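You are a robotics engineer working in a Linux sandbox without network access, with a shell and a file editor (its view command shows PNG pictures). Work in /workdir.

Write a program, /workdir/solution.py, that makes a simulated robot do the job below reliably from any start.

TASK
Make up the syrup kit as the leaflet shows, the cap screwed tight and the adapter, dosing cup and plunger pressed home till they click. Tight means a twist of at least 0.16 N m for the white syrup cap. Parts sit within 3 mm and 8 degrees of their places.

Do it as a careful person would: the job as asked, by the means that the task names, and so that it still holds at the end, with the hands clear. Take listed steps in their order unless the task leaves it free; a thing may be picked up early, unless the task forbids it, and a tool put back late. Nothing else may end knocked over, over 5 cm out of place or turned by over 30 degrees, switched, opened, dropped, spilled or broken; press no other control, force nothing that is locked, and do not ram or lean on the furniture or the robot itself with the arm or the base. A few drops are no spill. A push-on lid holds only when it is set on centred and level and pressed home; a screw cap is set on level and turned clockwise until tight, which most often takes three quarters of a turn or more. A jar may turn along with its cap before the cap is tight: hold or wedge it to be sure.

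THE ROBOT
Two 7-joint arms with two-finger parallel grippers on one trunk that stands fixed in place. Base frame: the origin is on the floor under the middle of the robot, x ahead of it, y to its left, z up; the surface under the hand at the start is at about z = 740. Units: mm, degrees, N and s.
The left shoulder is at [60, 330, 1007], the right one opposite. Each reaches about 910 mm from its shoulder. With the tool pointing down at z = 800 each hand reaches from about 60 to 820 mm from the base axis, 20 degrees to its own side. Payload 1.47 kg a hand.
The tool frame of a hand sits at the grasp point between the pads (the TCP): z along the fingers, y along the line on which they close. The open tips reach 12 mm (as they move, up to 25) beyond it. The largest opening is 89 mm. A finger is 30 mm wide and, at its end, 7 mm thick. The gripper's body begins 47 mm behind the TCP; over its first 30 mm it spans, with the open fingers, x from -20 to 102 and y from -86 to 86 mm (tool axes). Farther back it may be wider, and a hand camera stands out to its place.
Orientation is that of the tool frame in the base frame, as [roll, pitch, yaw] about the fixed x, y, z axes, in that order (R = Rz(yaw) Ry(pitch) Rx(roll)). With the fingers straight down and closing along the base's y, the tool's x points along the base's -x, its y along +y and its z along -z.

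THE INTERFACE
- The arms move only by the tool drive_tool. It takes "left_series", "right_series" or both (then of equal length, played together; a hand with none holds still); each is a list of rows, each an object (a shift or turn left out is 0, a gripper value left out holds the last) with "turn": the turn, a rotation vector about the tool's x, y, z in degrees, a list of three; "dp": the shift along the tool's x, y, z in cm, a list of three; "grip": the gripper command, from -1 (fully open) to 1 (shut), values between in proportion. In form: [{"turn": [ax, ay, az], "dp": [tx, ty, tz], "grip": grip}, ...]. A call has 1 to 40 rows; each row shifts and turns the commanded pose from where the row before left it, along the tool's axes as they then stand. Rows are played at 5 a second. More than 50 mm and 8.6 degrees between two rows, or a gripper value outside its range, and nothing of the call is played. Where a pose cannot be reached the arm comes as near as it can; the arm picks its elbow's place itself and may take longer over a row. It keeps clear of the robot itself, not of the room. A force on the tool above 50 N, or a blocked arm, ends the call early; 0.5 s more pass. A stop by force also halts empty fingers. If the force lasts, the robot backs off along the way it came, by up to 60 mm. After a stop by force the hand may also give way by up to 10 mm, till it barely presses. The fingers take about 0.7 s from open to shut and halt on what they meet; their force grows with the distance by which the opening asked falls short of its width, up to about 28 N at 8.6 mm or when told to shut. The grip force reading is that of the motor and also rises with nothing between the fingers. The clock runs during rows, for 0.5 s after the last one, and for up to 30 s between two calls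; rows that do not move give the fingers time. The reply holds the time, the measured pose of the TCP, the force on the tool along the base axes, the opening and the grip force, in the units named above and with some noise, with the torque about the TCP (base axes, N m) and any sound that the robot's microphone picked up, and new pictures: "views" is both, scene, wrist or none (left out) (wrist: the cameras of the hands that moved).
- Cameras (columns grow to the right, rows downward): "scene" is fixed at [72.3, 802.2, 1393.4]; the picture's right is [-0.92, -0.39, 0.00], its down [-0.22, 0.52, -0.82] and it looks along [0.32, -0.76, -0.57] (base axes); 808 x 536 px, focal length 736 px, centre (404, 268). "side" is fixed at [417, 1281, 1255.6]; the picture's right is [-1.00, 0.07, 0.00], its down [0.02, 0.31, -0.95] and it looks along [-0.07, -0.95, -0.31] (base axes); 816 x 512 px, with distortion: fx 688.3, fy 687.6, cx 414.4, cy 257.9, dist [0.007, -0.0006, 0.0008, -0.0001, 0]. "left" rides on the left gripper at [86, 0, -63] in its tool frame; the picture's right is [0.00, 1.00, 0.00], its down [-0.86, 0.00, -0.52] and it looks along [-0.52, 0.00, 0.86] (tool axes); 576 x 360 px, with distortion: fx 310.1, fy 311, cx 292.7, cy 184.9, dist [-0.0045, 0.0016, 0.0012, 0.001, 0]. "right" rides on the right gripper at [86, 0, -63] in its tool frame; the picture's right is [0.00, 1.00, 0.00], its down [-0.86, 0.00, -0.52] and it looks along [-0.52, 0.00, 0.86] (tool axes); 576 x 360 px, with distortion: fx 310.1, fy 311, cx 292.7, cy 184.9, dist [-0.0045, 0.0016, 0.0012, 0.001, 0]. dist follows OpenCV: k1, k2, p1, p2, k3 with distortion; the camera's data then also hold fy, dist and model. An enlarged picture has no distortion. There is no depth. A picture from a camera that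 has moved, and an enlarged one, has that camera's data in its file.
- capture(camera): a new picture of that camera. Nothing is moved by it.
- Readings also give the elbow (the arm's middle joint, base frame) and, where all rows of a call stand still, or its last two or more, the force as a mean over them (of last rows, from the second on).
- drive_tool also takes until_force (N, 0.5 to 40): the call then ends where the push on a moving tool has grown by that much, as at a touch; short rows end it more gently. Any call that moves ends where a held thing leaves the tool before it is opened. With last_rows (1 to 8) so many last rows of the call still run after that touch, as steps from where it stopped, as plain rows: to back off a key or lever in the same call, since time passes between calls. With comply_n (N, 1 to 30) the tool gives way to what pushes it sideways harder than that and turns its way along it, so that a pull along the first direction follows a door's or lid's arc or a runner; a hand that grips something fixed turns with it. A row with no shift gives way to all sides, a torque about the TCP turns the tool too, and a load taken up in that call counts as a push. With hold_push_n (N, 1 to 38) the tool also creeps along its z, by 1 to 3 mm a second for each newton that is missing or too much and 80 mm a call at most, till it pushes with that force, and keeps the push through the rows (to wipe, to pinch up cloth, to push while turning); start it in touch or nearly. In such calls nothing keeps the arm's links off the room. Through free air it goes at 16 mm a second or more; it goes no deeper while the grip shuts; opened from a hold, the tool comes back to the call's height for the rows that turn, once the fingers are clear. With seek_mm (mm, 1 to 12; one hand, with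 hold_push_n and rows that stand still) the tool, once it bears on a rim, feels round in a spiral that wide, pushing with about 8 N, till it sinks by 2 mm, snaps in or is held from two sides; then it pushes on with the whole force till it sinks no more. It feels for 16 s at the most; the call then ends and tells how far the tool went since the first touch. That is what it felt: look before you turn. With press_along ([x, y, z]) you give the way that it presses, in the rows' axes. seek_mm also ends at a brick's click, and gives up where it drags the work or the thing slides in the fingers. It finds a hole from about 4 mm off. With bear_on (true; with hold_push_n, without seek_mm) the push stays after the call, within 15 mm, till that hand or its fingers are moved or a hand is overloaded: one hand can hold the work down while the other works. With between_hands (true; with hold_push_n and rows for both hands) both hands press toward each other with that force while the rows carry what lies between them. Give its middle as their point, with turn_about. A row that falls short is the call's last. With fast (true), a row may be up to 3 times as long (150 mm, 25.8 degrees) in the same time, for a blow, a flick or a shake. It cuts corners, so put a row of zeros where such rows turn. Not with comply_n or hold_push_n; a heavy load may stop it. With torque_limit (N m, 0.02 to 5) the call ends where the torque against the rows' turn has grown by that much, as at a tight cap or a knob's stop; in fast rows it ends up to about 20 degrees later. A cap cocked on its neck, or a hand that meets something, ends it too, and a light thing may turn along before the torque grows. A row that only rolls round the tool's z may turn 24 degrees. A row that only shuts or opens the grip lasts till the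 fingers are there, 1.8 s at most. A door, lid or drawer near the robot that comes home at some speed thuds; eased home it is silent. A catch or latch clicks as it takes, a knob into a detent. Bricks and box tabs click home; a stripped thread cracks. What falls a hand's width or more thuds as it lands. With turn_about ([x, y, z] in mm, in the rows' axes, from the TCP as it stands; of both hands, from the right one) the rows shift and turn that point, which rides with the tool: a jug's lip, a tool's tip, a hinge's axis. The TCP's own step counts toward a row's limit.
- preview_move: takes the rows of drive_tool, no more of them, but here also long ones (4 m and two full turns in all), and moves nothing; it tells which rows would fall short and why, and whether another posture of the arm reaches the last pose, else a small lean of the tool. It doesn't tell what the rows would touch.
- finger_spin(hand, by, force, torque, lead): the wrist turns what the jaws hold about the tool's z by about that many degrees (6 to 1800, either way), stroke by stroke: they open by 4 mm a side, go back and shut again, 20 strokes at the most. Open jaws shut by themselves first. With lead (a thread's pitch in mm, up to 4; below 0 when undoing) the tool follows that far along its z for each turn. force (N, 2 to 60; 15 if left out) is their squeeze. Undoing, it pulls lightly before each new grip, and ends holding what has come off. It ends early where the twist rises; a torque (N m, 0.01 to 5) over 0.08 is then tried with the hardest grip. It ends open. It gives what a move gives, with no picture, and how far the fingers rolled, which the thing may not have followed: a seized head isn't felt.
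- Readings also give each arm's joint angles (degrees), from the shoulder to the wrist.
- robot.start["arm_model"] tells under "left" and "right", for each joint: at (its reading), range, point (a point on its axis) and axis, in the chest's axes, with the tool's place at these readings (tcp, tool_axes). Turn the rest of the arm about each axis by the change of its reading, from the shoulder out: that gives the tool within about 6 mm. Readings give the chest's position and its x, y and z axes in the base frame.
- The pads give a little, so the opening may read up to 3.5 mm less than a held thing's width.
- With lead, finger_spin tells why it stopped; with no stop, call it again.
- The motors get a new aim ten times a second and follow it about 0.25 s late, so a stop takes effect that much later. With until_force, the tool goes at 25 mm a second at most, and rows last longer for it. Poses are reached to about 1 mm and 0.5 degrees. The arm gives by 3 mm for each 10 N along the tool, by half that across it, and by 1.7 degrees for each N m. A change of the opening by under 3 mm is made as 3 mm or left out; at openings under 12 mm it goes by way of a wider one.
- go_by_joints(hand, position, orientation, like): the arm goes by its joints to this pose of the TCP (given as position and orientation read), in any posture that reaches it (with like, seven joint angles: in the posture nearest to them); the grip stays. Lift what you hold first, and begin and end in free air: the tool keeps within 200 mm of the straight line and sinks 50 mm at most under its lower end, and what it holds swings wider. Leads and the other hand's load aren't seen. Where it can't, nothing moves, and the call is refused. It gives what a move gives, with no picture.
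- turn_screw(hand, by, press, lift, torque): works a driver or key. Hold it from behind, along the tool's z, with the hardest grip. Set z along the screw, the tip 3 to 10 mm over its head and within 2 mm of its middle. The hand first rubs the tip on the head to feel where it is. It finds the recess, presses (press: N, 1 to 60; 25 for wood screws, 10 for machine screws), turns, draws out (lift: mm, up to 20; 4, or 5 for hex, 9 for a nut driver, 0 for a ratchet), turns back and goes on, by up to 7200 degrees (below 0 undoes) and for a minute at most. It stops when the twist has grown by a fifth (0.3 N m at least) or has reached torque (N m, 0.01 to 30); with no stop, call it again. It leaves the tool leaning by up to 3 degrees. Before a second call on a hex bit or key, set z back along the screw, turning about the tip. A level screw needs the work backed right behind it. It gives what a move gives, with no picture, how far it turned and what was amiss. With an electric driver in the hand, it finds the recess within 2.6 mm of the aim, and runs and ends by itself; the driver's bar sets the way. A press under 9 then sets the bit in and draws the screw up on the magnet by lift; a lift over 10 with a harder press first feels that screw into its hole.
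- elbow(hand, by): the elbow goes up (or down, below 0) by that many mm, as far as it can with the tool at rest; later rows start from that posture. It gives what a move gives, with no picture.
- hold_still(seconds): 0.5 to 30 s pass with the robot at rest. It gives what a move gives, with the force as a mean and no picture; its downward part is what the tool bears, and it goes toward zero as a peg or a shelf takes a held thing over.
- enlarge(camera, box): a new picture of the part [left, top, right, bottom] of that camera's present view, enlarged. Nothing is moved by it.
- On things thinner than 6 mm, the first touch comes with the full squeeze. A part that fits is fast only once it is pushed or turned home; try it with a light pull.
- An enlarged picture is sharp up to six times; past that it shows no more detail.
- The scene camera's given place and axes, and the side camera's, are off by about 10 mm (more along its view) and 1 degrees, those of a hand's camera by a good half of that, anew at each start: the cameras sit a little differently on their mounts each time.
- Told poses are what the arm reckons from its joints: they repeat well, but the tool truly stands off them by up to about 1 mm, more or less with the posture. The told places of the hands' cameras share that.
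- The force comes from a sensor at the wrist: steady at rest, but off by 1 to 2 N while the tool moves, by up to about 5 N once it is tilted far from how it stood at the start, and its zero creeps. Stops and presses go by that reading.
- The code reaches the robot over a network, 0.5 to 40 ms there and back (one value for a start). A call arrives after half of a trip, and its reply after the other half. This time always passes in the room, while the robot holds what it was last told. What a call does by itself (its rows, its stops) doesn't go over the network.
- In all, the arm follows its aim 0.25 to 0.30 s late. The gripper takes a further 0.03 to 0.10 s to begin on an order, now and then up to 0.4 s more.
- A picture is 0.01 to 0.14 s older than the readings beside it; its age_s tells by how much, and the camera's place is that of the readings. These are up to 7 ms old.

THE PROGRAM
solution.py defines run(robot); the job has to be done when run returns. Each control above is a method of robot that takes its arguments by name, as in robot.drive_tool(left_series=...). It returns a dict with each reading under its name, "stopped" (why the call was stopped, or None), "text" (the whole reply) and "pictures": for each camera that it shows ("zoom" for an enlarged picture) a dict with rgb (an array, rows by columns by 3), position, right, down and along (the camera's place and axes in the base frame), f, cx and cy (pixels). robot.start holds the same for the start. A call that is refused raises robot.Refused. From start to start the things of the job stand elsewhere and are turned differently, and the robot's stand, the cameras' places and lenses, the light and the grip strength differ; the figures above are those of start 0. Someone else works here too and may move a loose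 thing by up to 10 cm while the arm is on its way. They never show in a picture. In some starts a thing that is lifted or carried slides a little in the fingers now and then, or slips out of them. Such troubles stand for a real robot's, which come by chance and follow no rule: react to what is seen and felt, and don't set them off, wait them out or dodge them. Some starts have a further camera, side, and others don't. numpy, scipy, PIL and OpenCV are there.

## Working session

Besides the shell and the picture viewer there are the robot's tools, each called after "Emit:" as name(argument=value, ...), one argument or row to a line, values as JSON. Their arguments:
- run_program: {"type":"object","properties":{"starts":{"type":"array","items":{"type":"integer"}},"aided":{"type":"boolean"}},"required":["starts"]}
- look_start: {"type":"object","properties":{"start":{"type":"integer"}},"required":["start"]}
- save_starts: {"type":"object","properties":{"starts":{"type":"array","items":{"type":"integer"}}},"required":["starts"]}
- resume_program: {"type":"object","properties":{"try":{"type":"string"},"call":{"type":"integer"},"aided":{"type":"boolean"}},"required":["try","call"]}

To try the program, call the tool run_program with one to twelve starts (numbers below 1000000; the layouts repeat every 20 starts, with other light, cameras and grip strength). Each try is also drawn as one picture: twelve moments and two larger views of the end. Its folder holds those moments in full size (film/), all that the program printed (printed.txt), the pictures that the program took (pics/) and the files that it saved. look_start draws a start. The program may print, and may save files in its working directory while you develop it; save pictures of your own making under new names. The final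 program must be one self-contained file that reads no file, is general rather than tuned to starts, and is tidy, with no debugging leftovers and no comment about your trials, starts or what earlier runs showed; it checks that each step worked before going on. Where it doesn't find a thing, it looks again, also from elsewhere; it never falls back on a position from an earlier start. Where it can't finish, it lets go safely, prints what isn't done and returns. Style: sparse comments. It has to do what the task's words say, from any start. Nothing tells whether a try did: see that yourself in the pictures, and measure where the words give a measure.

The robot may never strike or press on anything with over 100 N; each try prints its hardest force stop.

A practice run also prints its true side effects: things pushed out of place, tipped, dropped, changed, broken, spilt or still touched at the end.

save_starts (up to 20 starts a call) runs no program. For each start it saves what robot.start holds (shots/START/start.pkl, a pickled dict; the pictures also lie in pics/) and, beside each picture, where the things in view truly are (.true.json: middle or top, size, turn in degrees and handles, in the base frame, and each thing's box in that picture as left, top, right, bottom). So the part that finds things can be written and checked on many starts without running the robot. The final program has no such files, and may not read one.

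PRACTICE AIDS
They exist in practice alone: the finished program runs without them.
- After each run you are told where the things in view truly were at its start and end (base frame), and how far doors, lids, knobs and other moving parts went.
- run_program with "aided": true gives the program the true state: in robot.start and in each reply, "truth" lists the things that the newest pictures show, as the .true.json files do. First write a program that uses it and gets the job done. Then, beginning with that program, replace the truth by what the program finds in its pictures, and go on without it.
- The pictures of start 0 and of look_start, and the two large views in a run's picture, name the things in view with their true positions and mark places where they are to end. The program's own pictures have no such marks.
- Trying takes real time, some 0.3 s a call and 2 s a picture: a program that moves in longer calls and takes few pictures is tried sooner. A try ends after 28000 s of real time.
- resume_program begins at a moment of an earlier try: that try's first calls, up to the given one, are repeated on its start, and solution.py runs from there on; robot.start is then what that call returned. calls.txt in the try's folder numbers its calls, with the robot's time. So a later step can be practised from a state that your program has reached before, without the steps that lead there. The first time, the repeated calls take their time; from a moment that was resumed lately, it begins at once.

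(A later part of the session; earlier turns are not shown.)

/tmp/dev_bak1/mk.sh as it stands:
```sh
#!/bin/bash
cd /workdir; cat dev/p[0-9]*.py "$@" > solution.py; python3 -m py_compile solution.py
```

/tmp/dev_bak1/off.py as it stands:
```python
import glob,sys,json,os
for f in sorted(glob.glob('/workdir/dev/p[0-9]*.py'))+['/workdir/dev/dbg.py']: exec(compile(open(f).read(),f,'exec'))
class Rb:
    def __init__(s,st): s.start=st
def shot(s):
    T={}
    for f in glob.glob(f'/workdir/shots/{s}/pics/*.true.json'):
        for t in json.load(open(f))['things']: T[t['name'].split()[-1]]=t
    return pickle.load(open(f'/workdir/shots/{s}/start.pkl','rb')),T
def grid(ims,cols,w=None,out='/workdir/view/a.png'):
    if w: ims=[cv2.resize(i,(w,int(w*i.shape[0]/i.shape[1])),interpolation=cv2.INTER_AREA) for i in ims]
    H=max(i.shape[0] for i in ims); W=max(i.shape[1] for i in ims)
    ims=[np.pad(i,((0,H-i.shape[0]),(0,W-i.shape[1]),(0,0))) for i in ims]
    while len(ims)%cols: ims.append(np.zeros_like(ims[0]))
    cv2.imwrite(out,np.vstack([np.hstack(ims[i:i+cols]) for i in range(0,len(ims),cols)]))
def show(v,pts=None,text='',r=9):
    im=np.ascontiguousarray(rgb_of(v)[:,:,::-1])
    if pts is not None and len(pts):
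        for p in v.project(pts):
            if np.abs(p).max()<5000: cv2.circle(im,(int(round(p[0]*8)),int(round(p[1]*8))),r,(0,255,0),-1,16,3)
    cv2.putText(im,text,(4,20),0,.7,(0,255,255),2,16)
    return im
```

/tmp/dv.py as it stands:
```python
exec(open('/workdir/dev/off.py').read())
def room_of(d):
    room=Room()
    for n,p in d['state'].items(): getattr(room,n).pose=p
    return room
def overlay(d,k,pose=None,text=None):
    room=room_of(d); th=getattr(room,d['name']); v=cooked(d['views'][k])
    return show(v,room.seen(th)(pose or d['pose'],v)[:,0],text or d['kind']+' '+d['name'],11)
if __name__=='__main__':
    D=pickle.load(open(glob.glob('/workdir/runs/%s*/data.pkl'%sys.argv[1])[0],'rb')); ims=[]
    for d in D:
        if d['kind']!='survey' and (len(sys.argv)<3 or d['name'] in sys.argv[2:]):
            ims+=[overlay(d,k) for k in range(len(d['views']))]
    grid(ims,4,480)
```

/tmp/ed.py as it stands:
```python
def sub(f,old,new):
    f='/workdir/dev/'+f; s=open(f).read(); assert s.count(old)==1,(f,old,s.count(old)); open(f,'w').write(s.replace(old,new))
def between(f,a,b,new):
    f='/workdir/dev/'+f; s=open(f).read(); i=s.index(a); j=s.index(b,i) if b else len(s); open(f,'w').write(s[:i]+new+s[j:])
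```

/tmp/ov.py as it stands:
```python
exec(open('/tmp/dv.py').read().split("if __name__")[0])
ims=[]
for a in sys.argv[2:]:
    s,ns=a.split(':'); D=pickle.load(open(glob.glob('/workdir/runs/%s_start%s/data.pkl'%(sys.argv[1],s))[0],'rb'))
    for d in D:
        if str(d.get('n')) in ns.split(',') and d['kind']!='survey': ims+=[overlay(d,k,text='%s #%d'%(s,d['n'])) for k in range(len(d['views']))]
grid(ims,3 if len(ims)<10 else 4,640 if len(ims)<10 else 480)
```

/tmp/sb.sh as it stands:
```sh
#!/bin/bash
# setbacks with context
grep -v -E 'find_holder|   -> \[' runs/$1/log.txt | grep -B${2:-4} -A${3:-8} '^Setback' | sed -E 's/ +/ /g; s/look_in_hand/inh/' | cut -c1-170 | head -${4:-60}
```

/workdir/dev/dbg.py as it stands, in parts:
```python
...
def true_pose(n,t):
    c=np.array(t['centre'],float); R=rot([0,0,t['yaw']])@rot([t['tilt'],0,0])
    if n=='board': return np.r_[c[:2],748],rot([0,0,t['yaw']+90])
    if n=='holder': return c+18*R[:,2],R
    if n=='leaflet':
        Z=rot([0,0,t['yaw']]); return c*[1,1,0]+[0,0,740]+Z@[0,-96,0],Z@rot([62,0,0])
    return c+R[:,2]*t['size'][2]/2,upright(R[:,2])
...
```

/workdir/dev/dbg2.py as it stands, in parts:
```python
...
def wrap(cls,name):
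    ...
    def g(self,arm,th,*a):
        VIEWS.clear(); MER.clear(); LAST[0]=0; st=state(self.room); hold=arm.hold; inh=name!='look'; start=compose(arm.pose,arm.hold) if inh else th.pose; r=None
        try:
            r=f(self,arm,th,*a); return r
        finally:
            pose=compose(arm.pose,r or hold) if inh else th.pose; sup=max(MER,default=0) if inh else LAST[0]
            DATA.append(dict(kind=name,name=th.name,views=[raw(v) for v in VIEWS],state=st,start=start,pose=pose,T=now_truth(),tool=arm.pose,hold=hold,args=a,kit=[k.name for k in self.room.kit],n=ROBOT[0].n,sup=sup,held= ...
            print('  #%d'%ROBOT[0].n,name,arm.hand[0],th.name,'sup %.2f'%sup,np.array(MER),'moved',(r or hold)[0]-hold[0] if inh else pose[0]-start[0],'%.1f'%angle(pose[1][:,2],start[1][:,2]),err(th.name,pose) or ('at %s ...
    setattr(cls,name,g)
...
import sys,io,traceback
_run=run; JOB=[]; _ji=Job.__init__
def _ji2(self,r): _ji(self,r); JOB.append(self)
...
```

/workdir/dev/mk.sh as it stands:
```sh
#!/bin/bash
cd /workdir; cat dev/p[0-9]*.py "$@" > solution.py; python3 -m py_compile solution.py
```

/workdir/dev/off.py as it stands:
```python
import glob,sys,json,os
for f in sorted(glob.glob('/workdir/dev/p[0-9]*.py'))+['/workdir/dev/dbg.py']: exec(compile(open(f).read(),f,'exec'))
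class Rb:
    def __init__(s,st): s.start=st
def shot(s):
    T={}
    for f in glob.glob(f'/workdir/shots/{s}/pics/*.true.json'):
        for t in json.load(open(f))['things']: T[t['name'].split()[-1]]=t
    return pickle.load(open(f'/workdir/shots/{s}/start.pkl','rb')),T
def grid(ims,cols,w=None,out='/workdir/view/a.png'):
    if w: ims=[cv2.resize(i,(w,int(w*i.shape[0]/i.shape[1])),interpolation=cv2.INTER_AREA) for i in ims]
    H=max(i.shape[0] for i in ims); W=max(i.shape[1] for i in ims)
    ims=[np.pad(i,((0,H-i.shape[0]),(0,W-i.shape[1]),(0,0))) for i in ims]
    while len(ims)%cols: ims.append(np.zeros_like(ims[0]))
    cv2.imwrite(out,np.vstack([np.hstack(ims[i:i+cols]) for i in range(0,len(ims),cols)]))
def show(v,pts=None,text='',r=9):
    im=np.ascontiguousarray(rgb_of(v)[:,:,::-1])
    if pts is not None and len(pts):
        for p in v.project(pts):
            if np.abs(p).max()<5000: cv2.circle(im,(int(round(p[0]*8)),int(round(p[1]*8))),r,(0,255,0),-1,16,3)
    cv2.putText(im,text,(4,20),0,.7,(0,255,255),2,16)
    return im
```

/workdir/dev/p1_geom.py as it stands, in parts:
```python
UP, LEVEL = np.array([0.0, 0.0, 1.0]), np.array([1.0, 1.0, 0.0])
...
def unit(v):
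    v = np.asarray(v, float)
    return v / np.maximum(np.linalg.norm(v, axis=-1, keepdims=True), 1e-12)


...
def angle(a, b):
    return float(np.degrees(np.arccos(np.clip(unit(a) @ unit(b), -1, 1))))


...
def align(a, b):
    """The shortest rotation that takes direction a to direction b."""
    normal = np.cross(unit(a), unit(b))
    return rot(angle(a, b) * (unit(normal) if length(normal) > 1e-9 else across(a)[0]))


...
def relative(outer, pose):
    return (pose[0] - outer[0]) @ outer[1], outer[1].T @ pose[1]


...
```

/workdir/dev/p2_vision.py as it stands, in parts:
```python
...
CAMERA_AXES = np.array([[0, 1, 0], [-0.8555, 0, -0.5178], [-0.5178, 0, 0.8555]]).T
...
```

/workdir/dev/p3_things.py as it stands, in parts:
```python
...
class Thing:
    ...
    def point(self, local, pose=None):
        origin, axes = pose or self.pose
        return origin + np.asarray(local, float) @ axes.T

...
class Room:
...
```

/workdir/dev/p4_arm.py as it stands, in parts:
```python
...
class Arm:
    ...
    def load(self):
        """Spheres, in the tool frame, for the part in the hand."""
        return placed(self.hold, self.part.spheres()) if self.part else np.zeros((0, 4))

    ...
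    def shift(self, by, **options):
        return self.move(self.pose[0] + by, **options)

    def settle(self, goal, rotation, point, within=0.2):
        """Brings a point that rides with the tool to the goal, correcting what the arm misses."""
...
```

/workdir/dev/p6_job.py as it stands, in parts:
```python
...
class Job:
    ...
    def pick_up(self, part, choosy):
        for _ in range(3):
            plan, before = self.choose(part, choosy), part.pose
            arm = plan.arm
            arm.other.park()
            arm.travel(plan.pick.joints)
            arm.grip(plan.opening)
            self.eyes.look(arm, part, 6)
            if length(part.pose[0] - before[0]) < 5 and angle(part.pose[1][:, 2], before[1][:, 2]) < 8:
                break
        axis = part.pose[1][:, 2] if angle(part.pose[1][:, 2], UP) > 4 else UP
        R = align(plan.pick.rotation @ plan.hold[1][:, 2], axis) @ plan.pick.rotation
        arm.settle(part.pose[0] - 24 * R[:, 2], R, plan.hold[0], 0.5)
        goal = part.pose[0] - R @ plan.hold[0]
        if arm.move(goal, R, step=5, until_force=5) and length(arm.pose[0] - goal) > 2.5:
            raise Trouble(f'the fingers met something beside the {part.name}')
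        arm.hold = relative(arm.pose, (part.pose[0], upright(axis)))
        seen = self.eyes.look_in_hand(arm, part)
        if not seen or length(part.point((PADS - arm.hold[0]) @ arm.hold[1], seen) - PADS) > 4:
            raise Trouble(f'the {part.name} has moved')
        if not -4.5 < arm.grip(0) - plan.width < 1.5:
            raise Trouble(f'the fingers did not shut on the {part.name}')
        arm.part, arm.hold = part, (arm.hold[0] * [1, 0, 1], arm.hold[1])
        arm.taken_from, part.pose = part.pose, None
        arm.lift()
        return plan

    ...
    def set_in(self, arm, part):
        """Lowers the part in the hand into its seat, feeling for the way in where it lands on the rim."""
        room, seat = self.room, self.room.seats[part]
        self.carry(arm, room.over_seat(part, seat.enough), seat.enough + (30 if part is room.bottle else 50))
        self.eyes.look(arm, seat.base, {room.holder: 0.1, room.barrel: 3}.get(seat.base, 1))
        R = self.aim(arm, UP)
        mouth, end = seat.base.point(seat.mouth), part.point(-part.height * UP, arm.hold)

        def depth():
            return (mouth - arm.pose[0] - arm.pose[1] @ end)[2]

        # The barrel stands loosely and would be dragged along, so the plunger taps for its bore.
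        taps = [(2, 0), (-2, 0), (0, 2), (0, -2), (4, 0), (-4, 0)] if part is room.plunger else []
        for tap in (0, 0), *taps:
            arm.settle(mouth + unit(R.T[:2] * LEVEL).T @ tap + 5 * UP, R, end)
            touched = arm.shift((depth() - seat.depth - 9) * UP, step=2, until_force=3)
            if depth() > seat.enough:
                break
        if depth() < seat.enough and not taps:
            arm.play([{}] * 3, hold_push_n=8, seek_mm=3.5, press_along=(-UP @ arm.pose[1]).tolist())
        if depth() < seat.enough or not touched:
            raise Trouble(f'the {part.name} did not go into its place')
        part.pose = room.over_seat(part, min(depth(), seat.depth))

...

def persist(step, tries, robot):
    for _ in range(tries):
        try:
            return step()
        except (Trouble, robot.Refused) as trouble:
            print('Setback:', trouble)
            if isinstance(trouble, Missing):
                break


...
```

```bash
cd /workdir; /tmp/sb.sh 037_start78 7 7 80
```

```text
 cup [0.56] [0.56 0.39 0.34 0.34] [444.87 73.65 768.15] 0 err [-0.13 0.65 -1.85] 0.1 
 barrel [0.57] [0.57 0.32 0.22 0.22] [563.43 82.14 760.52] 85 err [ 0.51 0.36 -0.79] 0.1 
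 plunger [0.71] [0.71 0.69 0.01 0. ] [406.7 -3.72 826.57] 0 err [ 0.7 -0.72 -1.43] 0.2 
#137 pick_up bottle 
 #149 look l bottle sup 0.73 [0.8 0.8] moved [1.3 0.24 0.12] 0.3 err [0.94 0.94 0.36] 0.1
 #155 inh l bottle sup 0.74 [0.73 0.74] moved [0.09 0.18 0.28] 0.1 err [1.14 0.76 0.28] 0.1
 l drive t 231.6 [390.5, 287.9, 881.6] F [-0.1, 0.1, 0.3] Tz 0.01 w 0.0 stop 5 (left): the held thing left the tool
Setback: the bottle slipped out of the fingers
#157 free_hands
#237 survey 50 views
 bottle [0.6] [0.6 0.6 0.15 0.09] [387.48 290.06 842.11] 0 err [-0.52 0.06 0.11] 0.1 
 adapter [0.61] [0.61 0.33 0.22 0.2 ] [595.92 217.08 754.76] 34 err [ 3.6 4.7 -0.63] 46.2 
 cap [0.66] [0.66 0.65 0.46 0.35] [575.39 169.69 768.03] 0 err [0.39 0.69 0.03] 0.1 
 cup [0.47] [0.47 0.44 0.35 0.31] [444.65 73.52 768.17] 0 err [-0.35 0.52 -1.83] 0.2 
 barrel [0.51] [0.51 0.5 0.24 0.22] [558.62 85.25 760.34] 85 err [-0.31 1.47 -0.98] 1.9 
--
 #281 look l bottle sup 0.76 [0.87 0.8 ] moved [ 0.61 -0.48 -0.03] 0.1 err [0.5 0.56 0.28] 0.1
#281 pick_up adapter 
 #289 look l adapter sup 0.71 [0.85 0.86] moved [ 0.33 -0.85 -0.36] 0.9 err [ 3.93 3.86 -0.99] 45.4
 #296 inh l adapter sup 0.89 [0.89 0.88] moved [-0.09 -0.4 -0.13] 0.2 err [ 4.15 3.49 -1.11] 45.3
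#298 put_down left 
 #302 inh l adapter sup 0.80 [0.77 0.8 ] moved [ 0.01 -0.51 -0.03] 0.0 err [ 0.14 0.6 -0.54] 0.3
 l drive t 411.5 [342.3, 165.9, 810.7] F [-0.6, 1.1, 2.1] Tz 0.05 w 0.0 stop 4 (left): the held thing left the tool
Setback: the adapter slipped out of the fingers
#304 free_hands
#365 survey 36 views
 adapter [0.87] [0.87 0.2 0.14] [336.1 169.45 760.57] 0 err [-0.9 0.45 0.07] 0.0 
 cap [0.7] [0.7 0.66 0.47 0.34] [574.96 169.6 768.01] 0 err [-0.04 0.6 0.01] 0.1 
 cup [0.64] [0.64 0.44 0.31 0.29] [444.51 73.23 768.13] 0 err [-0.49 0.23 -1.87] 0.2 
 barrel [0.52] [0.52 0.44 0.16 0.15] [557.2 85.09 761.05] 85 err [-1.73 1.3 -0.26] 1.7 
 plunger [0.73] [0.73 0.02] [406.03 -3.71 827.24] 1 err [ 0.03 -0.71 -0.76] 0.7 
--
 #518 look l cap sup 0.74 [0.82 0.78] moved [-0.56 -1.49 -0.68] 0.2 err [-0.35 0.57 0.13] 0.4
#524 screw left 
 l drive t 693.6 [468.8, 197.9, 861.5] F [-0.8, 1.0, 1.9] Tz -0.01 w 30.7 stop 4 (left): the torque grew by the amount asked
 -> 23.19999999999999
#533 pick_up cup 
 #542 look l cup sup 0.68 [0.81 0.8 ] moved [ 0.77 0.67 -0.01] 0.7 err [ 0.28 0.9 -1.88] 0.6
 #546 inh l cup sup 0.40 [0.4 0.37] moved [ 0.07 2.94 -2.64] 0.4 err [ 4.81 52.28 0.85] 0.4
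Setback: the fingers did not shut on the cup
#547 free_hands
#615 survey 38 views
 cup [0.54] [0.54 0.5 0.35 0.35] [442.16 19.47 768.14] 0 err [ 0.16 0.47 -1.86] 0.1 
 barrel [0.5] [0.5 0.3 0.21 0.19] [558.1 85.15 760.69] 85 err [-0.83 1.36 -0.62] 1.6 
 plunger [0.6] [0.6] [406.11 -3.17 828.96] 0 err [ 0.11 -0.17 0.96] 0.3 
#615 pick_up cup 
 #625 look l cup sup 0.63 [0.8 0.75] moved [ 0.96 -0.05 0.07] 0.7 err [ 1.12 0.41 -1.79] 0.7
--
 l drive t 955.8 [487.1, 114.0, 839.4] F [-1.0, 1.5, 3.1] Tz -0.02 w 14.7 stop 6 (left): FORCE
 l drive t 965.5 [484.6, 119.2, 831.1] F [-1.3, 1.4, 4.2] Tz -0.02 w 14.7 the left tool went since the first touch: [-2.7, 5.5, -7.7] stop 3 (left): it sank and bears aga
#742 set_in left barrel
 #750 look l holder sup 0.84 [0.95 0.94] moved [-0.21 0.49 -0.3 ] 0.1 err [ 0.98 0.36 -0.63] 0.1
 #752 inh l barrel sup 0.39 [0.39 0.28] moved [-1.43 0.84 -1.27] 0.2 err [ 0.51 -0.92 0.7 ] 10.2
 l drive t 983.2 [487.8, 113.4, 839.1] F [-0.8, 1.2, 3.2] Tz 0.0 w 14.7 stop 5 (left): FORCE
 l drive t 1000.4 [488.6, 113.3, 837.0] F [-2.2, -1.2, 10.7] Tz -0.01 w 14.7 the left tool went since the first touch: [0.3, 0.3, -1.5]
Setback: the barrel did not go into its place
#758 free_hands
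#762 put_down left 
 #767 inh l barrel sup 0.31 [0.31 0.26] moved [0. 0. 0.] 0.0 err [-0.36 2.38 4.68] 17.0
 l drive t 1024.0 [321.0, 163.1, 787.0] F [0.9, -0.1, -1.1] Tz 0.05 w 14.7 stop 13 (left): FORCE
#833 survey 32 views
 barrel [0.48] [0.48 0.37 0.36 0.2 ] [302.94 178.04 760.52] 85 err [-0.57 -0.23 -0.79] 0.8 
 plunger [0.69] [0.69 0.68 0.01 0. ] [406.94 -3.94 826.39] 0 err [ 0.94 -0.94 -1.61] 0.4 
```

View /workdir/runs/037_start78/film.png

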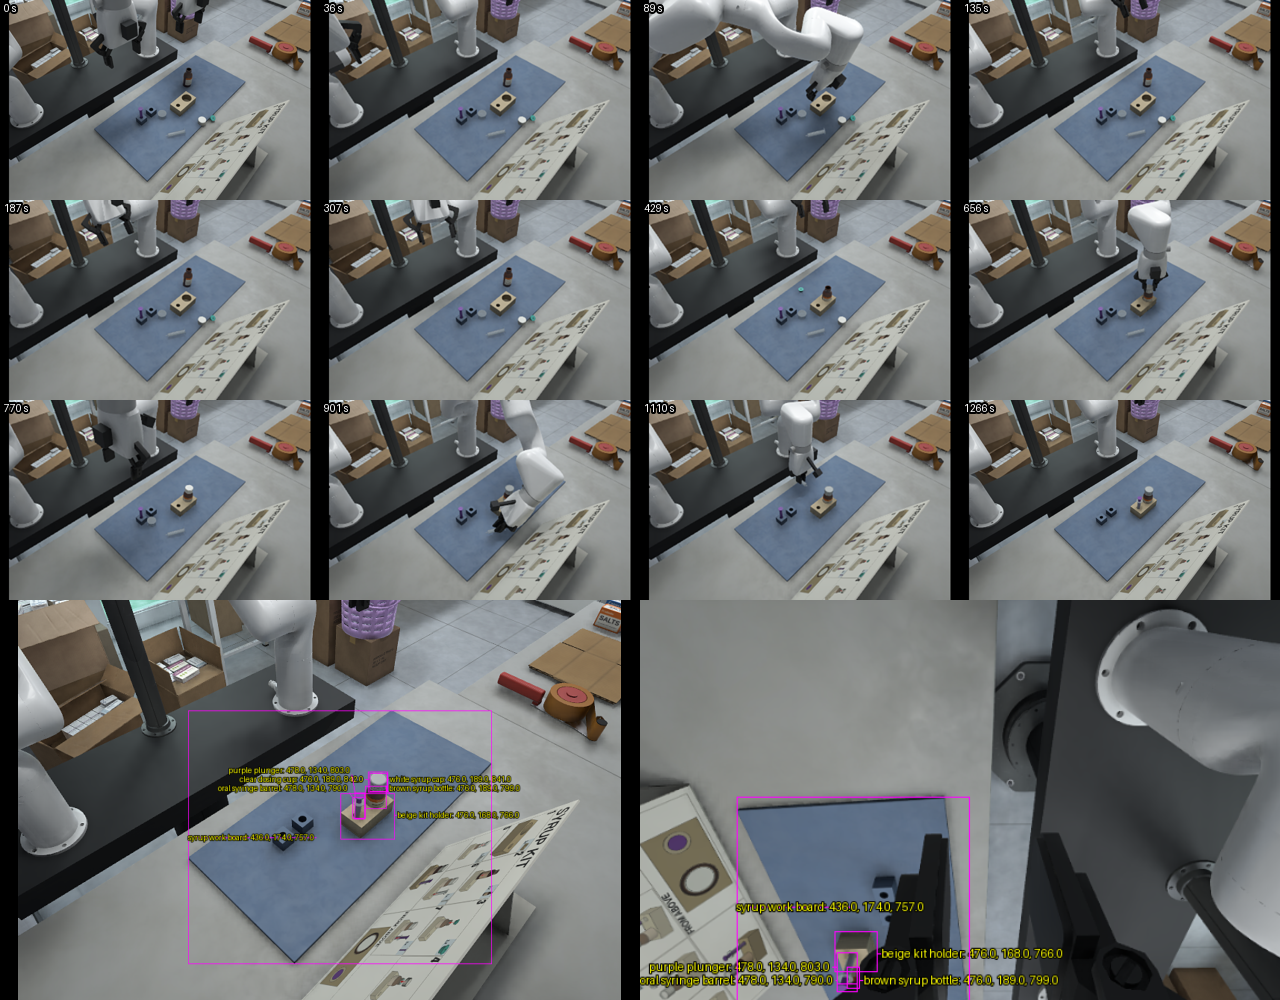

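```bash
cd /workdir; sed -E 's/ +/ /g; s/look_in_hand/inh/' runs/037_start78/log.txt | grep -v -E 'find_holder|-> \[' | awk '/pick_up barrel/,0' | cut -c1-200 | head -40; python3 - <<'EOF'
import pickle
D=pickle.load(open('/workdir/runs/037_start78/data.pkl','rb'))
print([(d['n'],d['kind'][:9],d['name']) for d in D if d['name']=='barrel'])
EOF
grep -h 'look_in_hand . barrel' runs/03[3457]*/log.txt | sed -E 's/ +/ /g' | awk '{print $6}' | sort -n | tr '\n' ' '
```

```text
#677 pick_up barrel 
 #694 look l barrel sup 0.55 [0.54 0.52 0.52 0.64 0.64 0.48] moved [ 0.98 -0.81 -1.13] 0.3 err [ 0.15 0.55 -1.75] 1.7
 #699 inh l barrel sup 0.72 [0.71 0.72] moved [ 0.18 0.36 -0.03] 1.8 err [-0.02 1.11 -1.84] 2.3
#701 set_in left barrel
 #710 look l holder sup 0.83 [0.93 0.94] moved [ 4.29 0.36 -0.18] 0.1 err [ 1.37 0.7 -0.6 ] 0.1
 #712 inh l barrel sup 0.57 [0.57 0.48] moved [ 0.33 -0.79 0.29] 1.5 err [-0.08 2.39 0.94] 2.2
 l drive t 920.7 [485.7, 118.6, 835.1] F [-0.8, 1.7, 3.1] Tz 0.0 w 15.4 stop 8 (left): FORCE
 l drive t 937.9 [485.6, 117.9, 833.5] F [0.0, 2.2, 10.6] Tz -0.02 w 14.7 the left tool went since the first touch: [-0.1, -0.6, -1.3]
#722 set_in left barrel
 #730 look l holder sup 0.85 [0.96 0.93] moved [-0.32 0.66 -0.31] 0.1 err [ 0.88 0.59 -0.63] 0.1
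 #732 inh l barrel sup 0.25 [0.25 0.24] moved [0. 0. 0.] 0.0 err [ 0.56 0.62 -0.45] 7.0
 l drive t 955.8 [487.1, 114.0, 839.4] F [-1.0, 1.5, 3.1] Tz -0.02 w 14.7 stop 6 (left): FORCE
 l drive t 965.5 [484.6, 119.2, 831.1] F [-1.3, 1.4, 4.2] Tz -0.02 w 14.7 the left tool went since the first touch: [-2.7, 5.5, -7.7] stop 3 (left): it sank and bears again, or is held from two sides
#742 set_in left barrel
 #750 look l holder sup 0.84 [0.95 0.94] moved [-0.21 0.49 -0.3 ] 0.1 err [ 0.98 0.36 -0.63] 0.1
 #752 inh l barrel sup 0.39 [0.39 0.28] moved [-1.43 0.84 -1.27] 0.2 err [ 0.51 -0.92 0.7 ] 10.2
 l drive t 983.2 [487.8, 113.4, 839.1] F [-0.8, 1.2, 3.2] Tz 0.0 w 14.7 stop 5 (left): FORCE
 l drive t 1000.4 [488.6, 113.3, 837.0] F [-2.2, -1.2, 10.7] Tz -0.01 w 14.7 the left tool went since the first touch: [0.3, 0.3, -1.5]
Setback: the barrel did not go into its place
#758 free_hands
#762 put_down left 
 #767 inh l barrel sup 0.31 [0.31 0.26] moved [0. 0. 0.] 0.0 err [-0.36 2.38 4.68] 17.0
 l drive t 1024.0 [321.0, 163.1, 787.0] F [0.9, -0.1, -1.1] Tz 0.05 w 14.7 stop 13 (left): FORCE
#833 survey 32 views
 barrel [0.48] [0.48 0.37 0.36 0.2 ] [302.94 178.04 760.52] 85 err [-0.57 -0.23 -0.79] 0.8 
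 plunger [0.69] [0.69 0.68 0.01 0. ] [406.94 -3.94 826.39] 0 err [ 0.94 -0.94 -1.61] 0.4 
#833 pick_up barrel 
 #845 look l barrel sup 0.66 [0.71 0.67] moved [1.32 0.21 0.78] 0.2 err [ 0.75 -0.01 -0.01] 0.6
 #851 inh l barrel sup 0.65 [0.62 0.65] moved [ 0.34 -0.21 -0.09] 0.3 err [1.11 0.12 0.27] 0.4
#853 put_down left 
 #857 inh l barrel sup 0.56 [0.44 0.56] moved [ 0.28 -0.67 0.04] 0.4 err [0.87 0.61 2.25] 1.5
 l drive t 1115.8 [333.7, 169.6, 781.6] F [-0.7, 0.9, 0.6] Tz 0.01 w 15.4 stop 15 (left): FORCE
 #868 look l barrel sup 0.70 [0.75 0.8 ] moved [ 0.36 -1.73 -2.07] 2.5 err [ 0.62 -0.95 0.19] 1.5
#868 pick_up barrel 
 #880 look r barrel sup 0.65 [0.68 0.67] moved [-1.28 -0.37 -0.24] 0.4 err [-0.66 -1.32 -0.04] 1.4
 #885 inh r barrel sup 0.80 [0.8 0.8] moved [ 0.35 -0.17 0.18] 0.2 err [-0.48 -1.14 0.11] 1.5
#887 set_in right barrel
 #896 look r holder sup 0.83 [0.95 0.93] moved [ 0.5 -0.61 0.58] 0.1 err [-0.18 0.02 -0.03] 0.1
 #898 inh r barrel sup 0.51 [0.51 0.49] moved [-1.48 -0.76 -1.22] 0.7 err [0.8 0.14 1.69] 0.7
 r drive t 1170.3 [489.3, 114.1, 811.5] F [0.3, -1.0, 0.5] Tz -0.02 w 14.7 stop 20 (right): FORCE
[(694, 'look', 'barrel'), (699, 'look_in_h', 'barrel'), (712, 'look_in_h', 'barrel'), (732, 'look_in_h', 'barrel'), (752, 'look_in_h', 'barrel'), (767, 'look_in_h', 'barrel'), (845, 'look', 'barrel'), (851, 'look_in_h', 'barrel'), (857, 'look_in_h', 'barrel'), (868, 'look', 'barrel'), (880, 'look', 'barrel'), (885, 'look_in_h', 'barrel'), (898, 'look_in_h', 'barrel'), (920, 'look', 'barrel'), (946, 'look', 'barrel')]
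0.25 0.31 0.34 0.37 0.39 0.39 0.43 0.44 0.44 0.46 0.47 0.48 0.49 0.49 0.50 0.51 0.52 0.52 0.52 0.54 0.55 0.55 0.55 0.55 0.56 0.56 0.56 0.57 0.58 0.59 0.60 0.60 0.60 0.60 0.61 0.61 0.62 0.62 0.62 0.63 0.64 0.64 0.65 0.66 0.67 0.67 0.68 0.69 0.70 0.70 0.71 0.71 0.72 0.72 0.72 0.72 0.73 0.74 0.74 0.74 0.75 0.75 0.76 0.76 0.78 0.79 0.79 0.79 0.80 0.80 0.80 0.80 0.80 0.81 0.81 0.81 0.82 0.82 0.82 0.82 0.82 0.82 0.83 0.83 0.84 0.84 0.84 0.84 0.84 0.85 0.85 0.85 0.85 0.86 0.86 0.88 0.88 0.88 0.89 0.89 0.89 0.91 0.91 0.92 0.93 0.95 0.95 0.98 0.99 1.00 1.00 
```

```bash
cd /workdir; python3 /tmp/ov.py 037 78:699,712,732,752,898,857; grep -h -E 'since the first touch' runs/03[3457]*/log.txt | wc -l;  for f in runs/03[3457]*/log.txt; do awk -v f=$f '/set_in/{s=$0} /since the first touch/{print substr(f,6,11), s, $0}' $f; done | sed -E 's/ +/ /g; s/. drive t [0-9.]+ \[[^]]*\]//; s/the (left|right) tool went since the first touch//' | cut -c1-150
```

```text
49
033_start41 #358 set_in right cup  F [-0.4, 0.1, 8.3] Tz -0.01 w 35.0 : [0.8, 0.6, -0.1]
033_start41 #449 set_in right barrel  F [1.3, -3.1, 0.7] Tz -0.03 w 14.8 : [3.8, 1.6, -21.9] stop 3 (right): it sank and bears again, or is held from 
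033_start46 #507 set_in right cup  F [0.0, 0.4, 1.4] Tz 0.01 w 34.3 : [0.2, 0.1, -17.8] stop 3 (right): it sank and bears again, or is held from two s
033_start46 #621 set_in right barrel  F [-0.6, 0.1, 2.4] Tz 0.05 w 15.1 : [1.8, -3.2, -20.0] stop 3 (right): it sank and bears again, or is held from 
033_start48 #427 set_in left cup  F [-0.8, 0.0, 9.0] Tz 0.0 w 34.4 : [-0.2, 0.7, -0.4]
033_start49 #380 set_in right cup  F [-1.0, -2.1, 10.0] Tz 0.01 w 34.8 : [-0.6, 1.3, -0.1]
033_start51 #510 set_in right cup  F [-0.3, -0.2, 0.8] Tz 0.01 w 34.0 : [0.1, -0.3, -17.9] stop 3 (right): it sank and bears again, or is held from tw
033_start53 #374 set_in right cup  F [-0.4, 0.0, 2.0] Tz 0.0 w 34.8 : [-1.3, -0.1, -15.8] stop 3 (right): it sank and bears again, or is held from two
033_start54 #369 set_in left cup  F [-0.5, 0.1, 2.6] Tz 0.01 w 36.0 : [-0.1, 0.4, -16.7] stop 3 (left): it sank and bears again, or is held from two s
033_start54 #472 set_in right barrel  F [0.3, -0.7, 1.9] Tz 0.06 w 14.7 : [-2.1, -1.9, -18.7] stop 3 (right): it sank and bears again, or is held from
034_start44 #207 set_in right adapter  F [-0.6, 0.1, 1.4] Tz 0.0 w 23.7 : [-2.7, 1.0, -7.4] stop 3 (right): it sank and bears again, or is held from t
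034_start44 #386 set_in right cup  F [-0.8, -0.2, 1.9] Tz 0.01 w 34.5 : [0.0, 0.7, -17.3] stop 3 (right): it sank and bears again, or is held from two
034_start48 #436 set_in left cup  F [-0.9, -0.1, 2.6] Tz 0.0 w 34.4 : [0.4, 0.8, -17.5] stop 3 (left): it sank and bears again, or is held from two si
034_start50 #368 set_in right cup  F [0.3, -0.1, 2.8] Tz 0.01 w 34.5 : [-0.7, 0.4, -16.7] stop 3 (right): it sank and bears again, or is held from two
034_start55 #382 set_in left cup  F [1.1, 0.2, 7.9] Tz 0.02 w 34.8 : [-1.5, -0.2, -0.2]
034_start56 #369 set_in left cup  F [-1.4, -0.2, 8.3] Tz 0.03 w 34.6 : [1.3, 0.4, -0.3]
034_start56 #438 set_in right barrel  F [-5.8, -9.7, 10.8] Tz -0.7 w 14.8 : [-7.0, 4.8, 0.2]
034_start59 #472 set_in left cup  F [-1.3, 0.1, 1.8] Tz 0.0 w 34.0 : [0.0, 1.1, -17.7] stop 3 (left): it sank and bears again, or is held from two sid
034_start68 #367 set_in left cup  F [0.4, 0.1, 2.9] Tz 0.02 w 34.0 : [-2.8, -0.1, -18.5] stop 3 (left): it sank and bears again, or is held from two s
034_start72 #365 set_in left cup  F [-0.1, -0.2, 1.1] Tz -0.01 w 34.3 : [0.2, -0.2, -17.8] stop 3 (left): it sank and bears again, or is held from two
034_start72 #474 set_in right barrel  F [-3.3, -2.6, 10.9] Tz -0.07 w 15.3 : [-8.2, 4.3, -0.1]
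035_start42 #374 set_in right cup  F [-0.2, 0.0, 1.2] Tz -0.02 w 33.9 : [-0.5, -2.0, -7.0] stop 3 (right): it sank and bears again, or is held from tw
035_start42 #394 set_in right cup  F [-0.3, -0.4, 1.9] Tz -0.01 w 35.2 : [-0.9, 0.2, -17.9] stop 3 (right): it sank and bears again, or is held from t
035_start44 #409 set_in right cup  F [1.1, 0.5, 7.9] Tz 0.01 w 34.5 : [-1.2, -0.4, -0.2]
035_start48 #462 set_in left cup  F [-0.2, -0.2, 2.0] Tz 0.0 w 34.4 : [-0.8, 0.0, -17.4] stop 3 (left): it sank and bears again, or is held from two s
035_start48 #632 set_in right barrel  F [-1.5, 1.1, 8.0] Tz 0.12 w 14.8 : [-2.8, 8.1, -0.1]
035_start60 #456 set_in right cup  F [-0.2, -0.4, 2.1] Tz 0.0 w 34.3 : [0.7, 0.1, -17.1] stop 3 (right): it sank and bears again, or is held from two 
035_start60 #514 set_in right barrel  F [0.1, -0.4, 1.3] Tz 0.01 w 15.0 : [-0.7, -0.2, -16.5] stop 3 (right): it sank and bears again, or is held from
035_start61 #361 set_in right cup  F [-0.4, -0.3, 2.3] Tz -0.01 w 34.8 : [0.2, 0.1, -15.9] stop 3 (right): it sank and bears again, or is held from tw
035_start61 #455 set_in right barrel  F [0.3, 0.4, 2.1] Tz 0.13 w 15.2 : [-0.4, 0.6, -19.0] stop 3 (right): it sank and bears again, or is held from t
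035_start66 #386 set_in right cup  F [1.1, -0.1, 2.6] Tz -0.01 w 34.5 : [-2.4, -3.6, -15.2] stop 3 (right): it sank and bears again, or is held from t
035_start67 #470 set_in left barrel  F [-0.2, -7.7, 8.2] Tz 0.07 w 15.2 : [-1.7, -0.7, 0.0]
035_start71 #417 set_in right cup  F [-0.6, -1.8, 9.1] Tz 0.01 w 34.0 : [0.5, 2.0, 0.0]
035_start78 #462 set_in left barrel  F [-1.5, 1.3, 4.4] Tz -0.07 w 14.7 : [0.5, -0.4, -19.9] stop 3 (left): it sank and bears again, or is held from t
037_start42 #371 set_in right cup  F [-0.1, -1.9, 9.6] Tz -0.03 w 35.2 : [-0.9, 1.1, -0.2]
037_start48 #369 set_in left cup  F [-1.4, 0.0, 8.1] Tz 0.0 w 34.4 : [0.8, 0.6, -0.1]
037_start48 #442 set_in left barrel  F [-2.2, 1.4, 9.3] Tz -0.03 w 15.2 : [0.9, 9.0, -0.2]
037_start62 #440 set_in right barrel  F [-5.5, 1.9, 8.6] Tz -0.07 w 14.8 : [-2.6, 7.9, -0.2]
037_start65 #379 set_in right cup  F [-0.2, -0.2, 1.2] Tz -0.01 w 34.0 : [-0.7, 0.2, -18.2] stop 3 (right): it sank and bears again, or is held from t
037_start65 #444 set_in right barrel  F [-4.2, 0.2, 8.5] Tz -0.12 w 15.2 : [-5.9, 7.9, -0.2]
037_start69 #505 set_in right cup  F [-1.2, -0.1, 2.4] Tz -0.01 w 34.8 : [0.2, -0.7, -17.8] stop 3 (right): it sank and bears again, or is held from t
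037_start70 #385 set_in right cup  F [-0.6, 0.0, 1.4] Tz -0.01 w 34.0 : [0.5, -0.2, -17.8] stop 3 (right): it sank and bears again, or is held from tw
037_start73 #204 set_in left adapter  F [-0.4, -0.1, 0.8] Tz -0.01 w 24.0 : [0.8, 2.9, -8.6] stop 3 (left): it sank and bears again, or is held from t
037_start74 #371 set_in left cup  F [-1.0, 0.1, 1.9] Tz -0.01 w 36.0 : [1.0, -0.1, -17.7] stop 3 (left): it sank and bears again, or is held from two 
037_start78 #440 set_in left cap  F [-0.9, 0.9, 1.7] Tz 0.01 w 31.7 : [-0.7, 1.0, -9.9] stop 3 (left): it sank and bears again, or is held from two si
037_start78 #634 set_in left cup  F [1.5, 1.5, 7.6] Tz 0.0 w 33.9 : [-1.2, -0.9, 0.2]
037_start78 #701 set_in left barrel  F [0.0, 2.2, 10.6] Tz -0.02 w 14.7 : [-0.1, -0.6, -1.3]
037_start78 #722 set_in left barrel  F [-1.3, 1.4, 4.2] Tz -0.02 w 14.7 : [-2.7, 5.5, -7.7] stop 3 (left): it sank and bears again, or is held from tw
037_start78 #742 set_in left barrel  F [-2.2, -1.2, 10.7] Tz -0.01 w 14.7 : [0.3, 0.3, -1.5]
```

View /workdir/view/a.png

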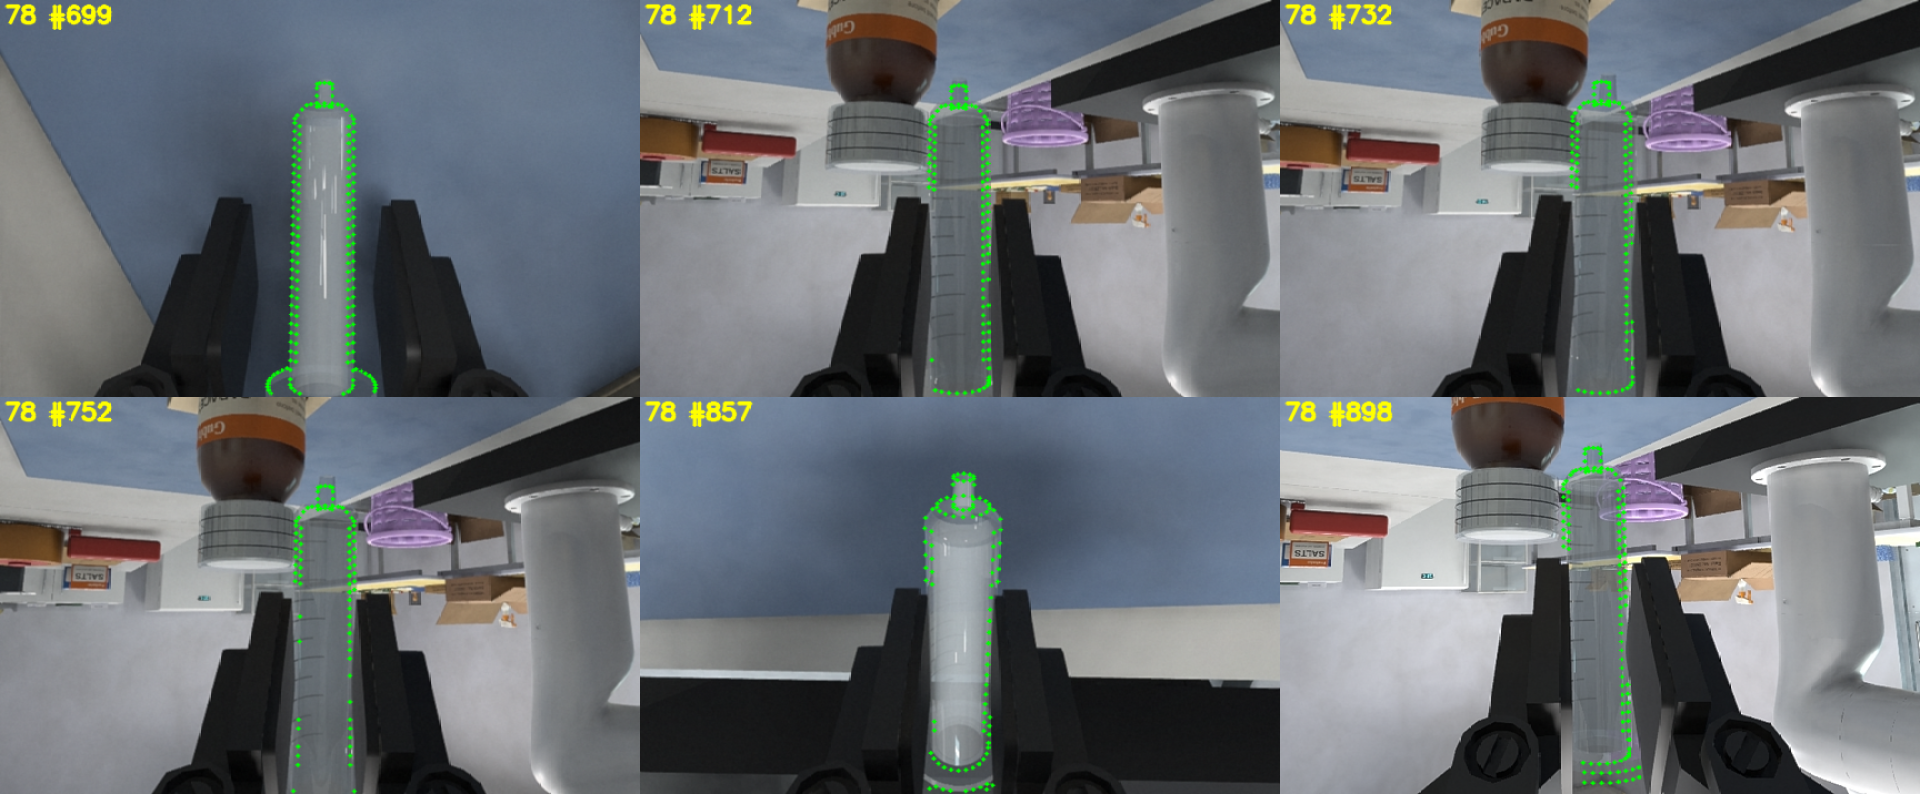

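```bash
cd /workdir; cat > /tmp/bt.py <<'EOF'
exec(open('/tmp/dv.py').read().split("if __name__")[0])
import re
for f in sorted(glob.glob('/workdir/runs/%s*/log.txt'%sys.argv[1])):
    L=open(f).read().split('\n'); D=pickle.load(open(f.replace('log.txt','data.pkl'),'rb'))
    for i,l in enumerate(L):
        if 'set_in' in l and sys.argv[2] in l and 'look_in_hand' in L[i+2] and 'drive' in L[i+3]:
            n=int(L[i+2].split()[0][1:]); d=[d for d in D if d['n']==n][0]; h=[e for e in D if e['n']==int(L[i+1].split()[0][1:])][0]
            room=Room(); part=getattr(room,d['name']); H=part.height
            if d['name'] not in d['T']: continue
            t=true_pose(d['name'],d['T'][d['name']]); 
            e=(d['pose'][0]-d['pose'][1][:,2]*H/2)-(t[0]-t[1][:,2]*H/2)-(h['pose'][0]-true_pose(h['name'],h['T'][h['name']])[0])
            v=[np.array(eval(x)) for x in re.findall(r'\[[^]]*\]',L[i+3])]
            endz=(v[0]+align(d['pose'][1][:,2],UP)@d['tool'][1]@part.point(-H*UP,relative(d['tool'],d['pose'])))[2]
            print(f[14:25],'sup %.2f'%d['sup'],'cam %.2f'%((d['tool'][1]@CAMERA_AXES)[2,2]),'rel err',e.round(1),'tilt %.1f'%angle(d['pose'][1][:,2],t[1][:,2]),'depth %.1f'%(h['pose'][0][2]-endz),'F',v[1],L[i+4].split('touch:')[-1][:20] if 'touch' in L[i+4] else '')
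EOF
python3 /tmp/bt.py '03[3457]' barrel | sed -E 's/ +/ /g'
```

```text
033_start41 sup 0.52 cam 0.07 rel err [-1.6 1.2 0.7] tilt 2.4 depth 6.3 F [ 1.6 -2.7 0. ] [3.8, 1.6, -21.9] s
033_start46 sup 0.55 cam -0.04 rel err [-0.4 -0.1 5.6] tilt 5.3 depth 1.5 F [-0.1 -0.2 1.6] [1.8, -3.2, -20.0] 
033_start49 sup 0.61 cam -0.15 rel err [-0.4 0.9 0.4] tilt 0.9 depth 30.1 F [-0.5 -0.4 0.3] 
033_start51 sup 0.85 cam -0.85 rel err [-0.2 -0.6 0.9] tilt 0.1 depth 26.8 F [0.6 0.4 0.2] 
033_start53 sup 1.00 cam -0.95 rel err [ 1. -0.2 0.8] tilt 0.9 depth 29.4 F [-0.3 -0.9 1.6] 
033_start54 sup 0.98 cam -0.94 rel err [-0.9 -0. 0.8] tilt 0.5 depth 8.3 F [ 0. -0.3 0.9] [-2.1, -1.9, -18.7]
033_start58 sup 0.60 cam -0.17 rel err [-0.5 0.8 1.2] tilt 0.8 depth 27.7 F [0. 0.1 0.8] 
034_start48 sup 0.52 cam -0.15 rel err [ 1.1 -1. 2.1] tilt 1.3 depth 27.6 F [-0.3 1.6 0.7] 
034_start50 sup 0.62 cam -0.16 rel err [-1. -0.4 0.9] tilt 0.6 depth 28.5 F [-0.3 0.7 1.5] 
034_start55 sup 0.56 cam -0.33 rel err [-0.6 0.3 0.9] tilt 0.3 depth 31.3 F [ 0.8 0.2 -0.1] 
034_start56 sup 0.72 cam 0.07 rel err [-1.9 0.1 0.7] tilt 1.9 depth 8.3 F [ 1.8 -5.5 -0.7] [-7.0, 4.8, 0.2]
034_start57 sup 0.61 cam -0.14 rel err [-0.1 0.1 0.3] tilt 0.7 depth 28.9 F [ 0.3 -0.7 0.8] 
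034_start59 sup 0.91 cam -0.95 rel err [-0.5 0.1 0.3] tilt 0.4 depth 29.2 F [-0.3 0. 1.2] 
034_start68 sup 0.85 cam -0.86 rel err [-0.3 -0. 0.8] tilt 0.2 depth 27.6 F [1. 2.3 1.6] 
034_start72 sup 0.56 cam 0.06 rel err [ 0.2 -0.5 3.1] tilt 1.9 depth 6.1 F [ 0. 0.5 -0.2] [-8.2, 4.3, -0.1]
035_start42 sup 0.83 cam -0.84 rel err [ 1. -0.3 -0.5] tilt 0.2 depth 28.5 F [-0.2 -0.6 0.6] 
035_start44 sup 0.50 cam -0.32 rel err [ 0.1 -0.1 0.2] tilt 0.7 depth 31.1 F [1.3 1.2 1.2] 
035_start48 sup 0.49 cam -0.15 rel err [-1.6 1.7 0.8] tilt 1.5 depth 8.6 F [-0.1 1.6 -0.4] [-2.8, 8.1, -0.1]
035_start60 sup 1.00 cam -0.95 rel err [1.3 1.1 0.8] tilt 1.0 depth 7.9 F [ 0.1 -0.7 0.6] [-0.7, -0.2, -16.5]
035_start61 sup 0.43 cam 0.08 rel err [-1. -1.2 2. ] tilt 0.4 depth 5.9 F [0.4 0.3 0.5] [-0.4, 0.6, -19.0] 
035_start63 sup 0.52 cam 0.05 rel err [ 0.1 -1.4 2.5] tilt 1.6 depth 26.5 F [-0.7 -0.4 2. ] 
035_start66 sup 0.54 cam -0.05 rel err [-1.2 -0.4 5. ] tilt 2.5 depth 23.7 F [ 0.1 -1. 0.2] 
035_start67 sup 0.55 cam 0.08 rel err [-1.6 0.3 -3.1] tilt 0.4 depth 12.1 F [ 0.1 0. -0.5] [-1.7, -0.7, 0.0]
035_start71 sup 0.85 cam -0.85 rel err [-0.3 0.6 0.5] tilt 1.2 depth 26.2 F [ 0.9 0.3 -0.9] 
035_start78 sup 0.44 cam -0.15 rel err [-0.7 0.8 0. ] tilt 0.1 depth 8.2 F [-1.4 1.5 2.8] [0.5, -0.4, -19.9] 
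037_start42 sup 0.84 cam -0.85 rel err [ 0.4 -0.5 0.8] tilt 0.4 depth 27.1 F [-0.6 -0.7 1.5] 
037_start48 sup 0.83 cam -0.84 rel err [0.3 1.4 1.3] tilt 0.8 depth 9.8 F [-0.3 -0.4 -0.5] [0.9, 9.0, -0.2]
037_start62 sup 0.76 cam -0.85 rel err [0.3 0.4 0.5] tilt 1.7 depth 10.3 F [-0.5 0.2 -0.1] [-2.6, 7.9, -0.2]
037_start65 sup 0.84 cam -0.85 rel err [-0.4 -0.6 0.8] tilt 0.4 depth 10.4 F [-1.3 -0.1 -1.3] [-5.9, 7.9, -0.2]
037_start69 sup 0.89 cam -0.85 rel err [-0.1 0.7 0.9] tilt 7.0 depth 27.9 F [ 0.8 -4. 2.9] 
037_start70 sup 0.39 cam -0.15 rel err [ 0.3 -0.6 0.5] tilt 1.3 depth 27.3 F [ 0.3 -0.6 0.5] 
037_start73 sup 0.95 cam -0.95 rel err [-0.4 0. 0.9] tilt 0.6 depth 29.0 F [-0.6 0. 0.4] 
037_start74 sup 0.92 cam -0.95 rel err [-0.1 -0.1 1.3] tilt 0.8 depth 28.6 F [0.6 0.3 0.4] 
037_start78 sup 0.57 cam -0.16 rel err [-1.7 3.2 1.6] tilt 2.2 depth 6.0 F [-0.8 1.7 3.1] [-0.1, -0.6, -1.3]
037_start78 sup 0.25 cam -0.18 rel err [-1.8 4.4 -0.1] tilt 7.0 depth 1.7 F [-1. 1.5 3.1] [-2.7, 5.5, -7.7] s
037_start78 sup 0.39 cam -0.17 rel err [-2.5 5.2 0.8] tilt 10.2 depth 0.2 F [-0.8 1.2 3.2] [0.3, 0.3, -1.5]
037_start78 sup 0.51 cam -0.15 rel err [ 1.2 -0.3 1.7] tilt 0.7 depth 27.5 F [ 0.3 -1. 0.5] 
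037_start88 sup 0.95 cam -0.95 rel err [ 81.7 -43.2 -261.9] tilt 0.9 depth 29.1 F [ 0. -0.5 1.1] 
```

```bash
cd /workdir; cat > /tmp/e10.py <<'EOF'
exec(open('/tmp/ed.py').read())
between('p6_job.py','        # The barrel stands loosely','        if depth() < seat.enough and not taps','''        def lower():
            return arm.shift((depth() - seat.depth - 9) * UP, step=2, until_force=3)

        # The barrel stands loosely and would be dragged along, so the plunger taps for its bore.
        taps = [(2, 0), (-2, 0), (0, 2), (0, -2), (4, 0), (-4, 0)] if part is room.plunger else []
        for tap in (0, 0), *taps:
            arm.settle(mouth + unit(R.T[:2] * LEVEL).T @ tap + 5 * UP, R, end)
            touched = lower() and (depth() > seat.enough or lower())
            if depth() > seat.enough:
                break
''')
between('p6_job.py','def persist(',None,'''def persist(step, tries):
    for _ in range(tries):
        try:
            return step()
        except Exception as trouble:
            print('Setback:', trouble)
            if isinstance(trouble, Missing):
                break


def run(robot):
    job = Job(robot)
    persist(job.work, 14)
    persist(job.free_hands, 3)
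    print('Not done: ' + ', '.join(part.name for part in job.to_do) if job.to_do else 'The kit is made up.')
''')
sub('dbg2.py','''_run=run;''','''def _traced(f):
    def g(*a):
        try: return f(*a)
        except Trouble: raise
        except Exception: print('Setback BUG',traceback.format_exc()[-700:].replace('\\n',' | ')); raise
    return g
Job.work=_traced(Job.work); Job.free_hands=_traced(Job.free_hands)
_run=run;''')
EOF
python3 /tmp/e10.py; dev/mk.sh dev/dbg.py dev/dbg2.py
```

```text
(no output)
```

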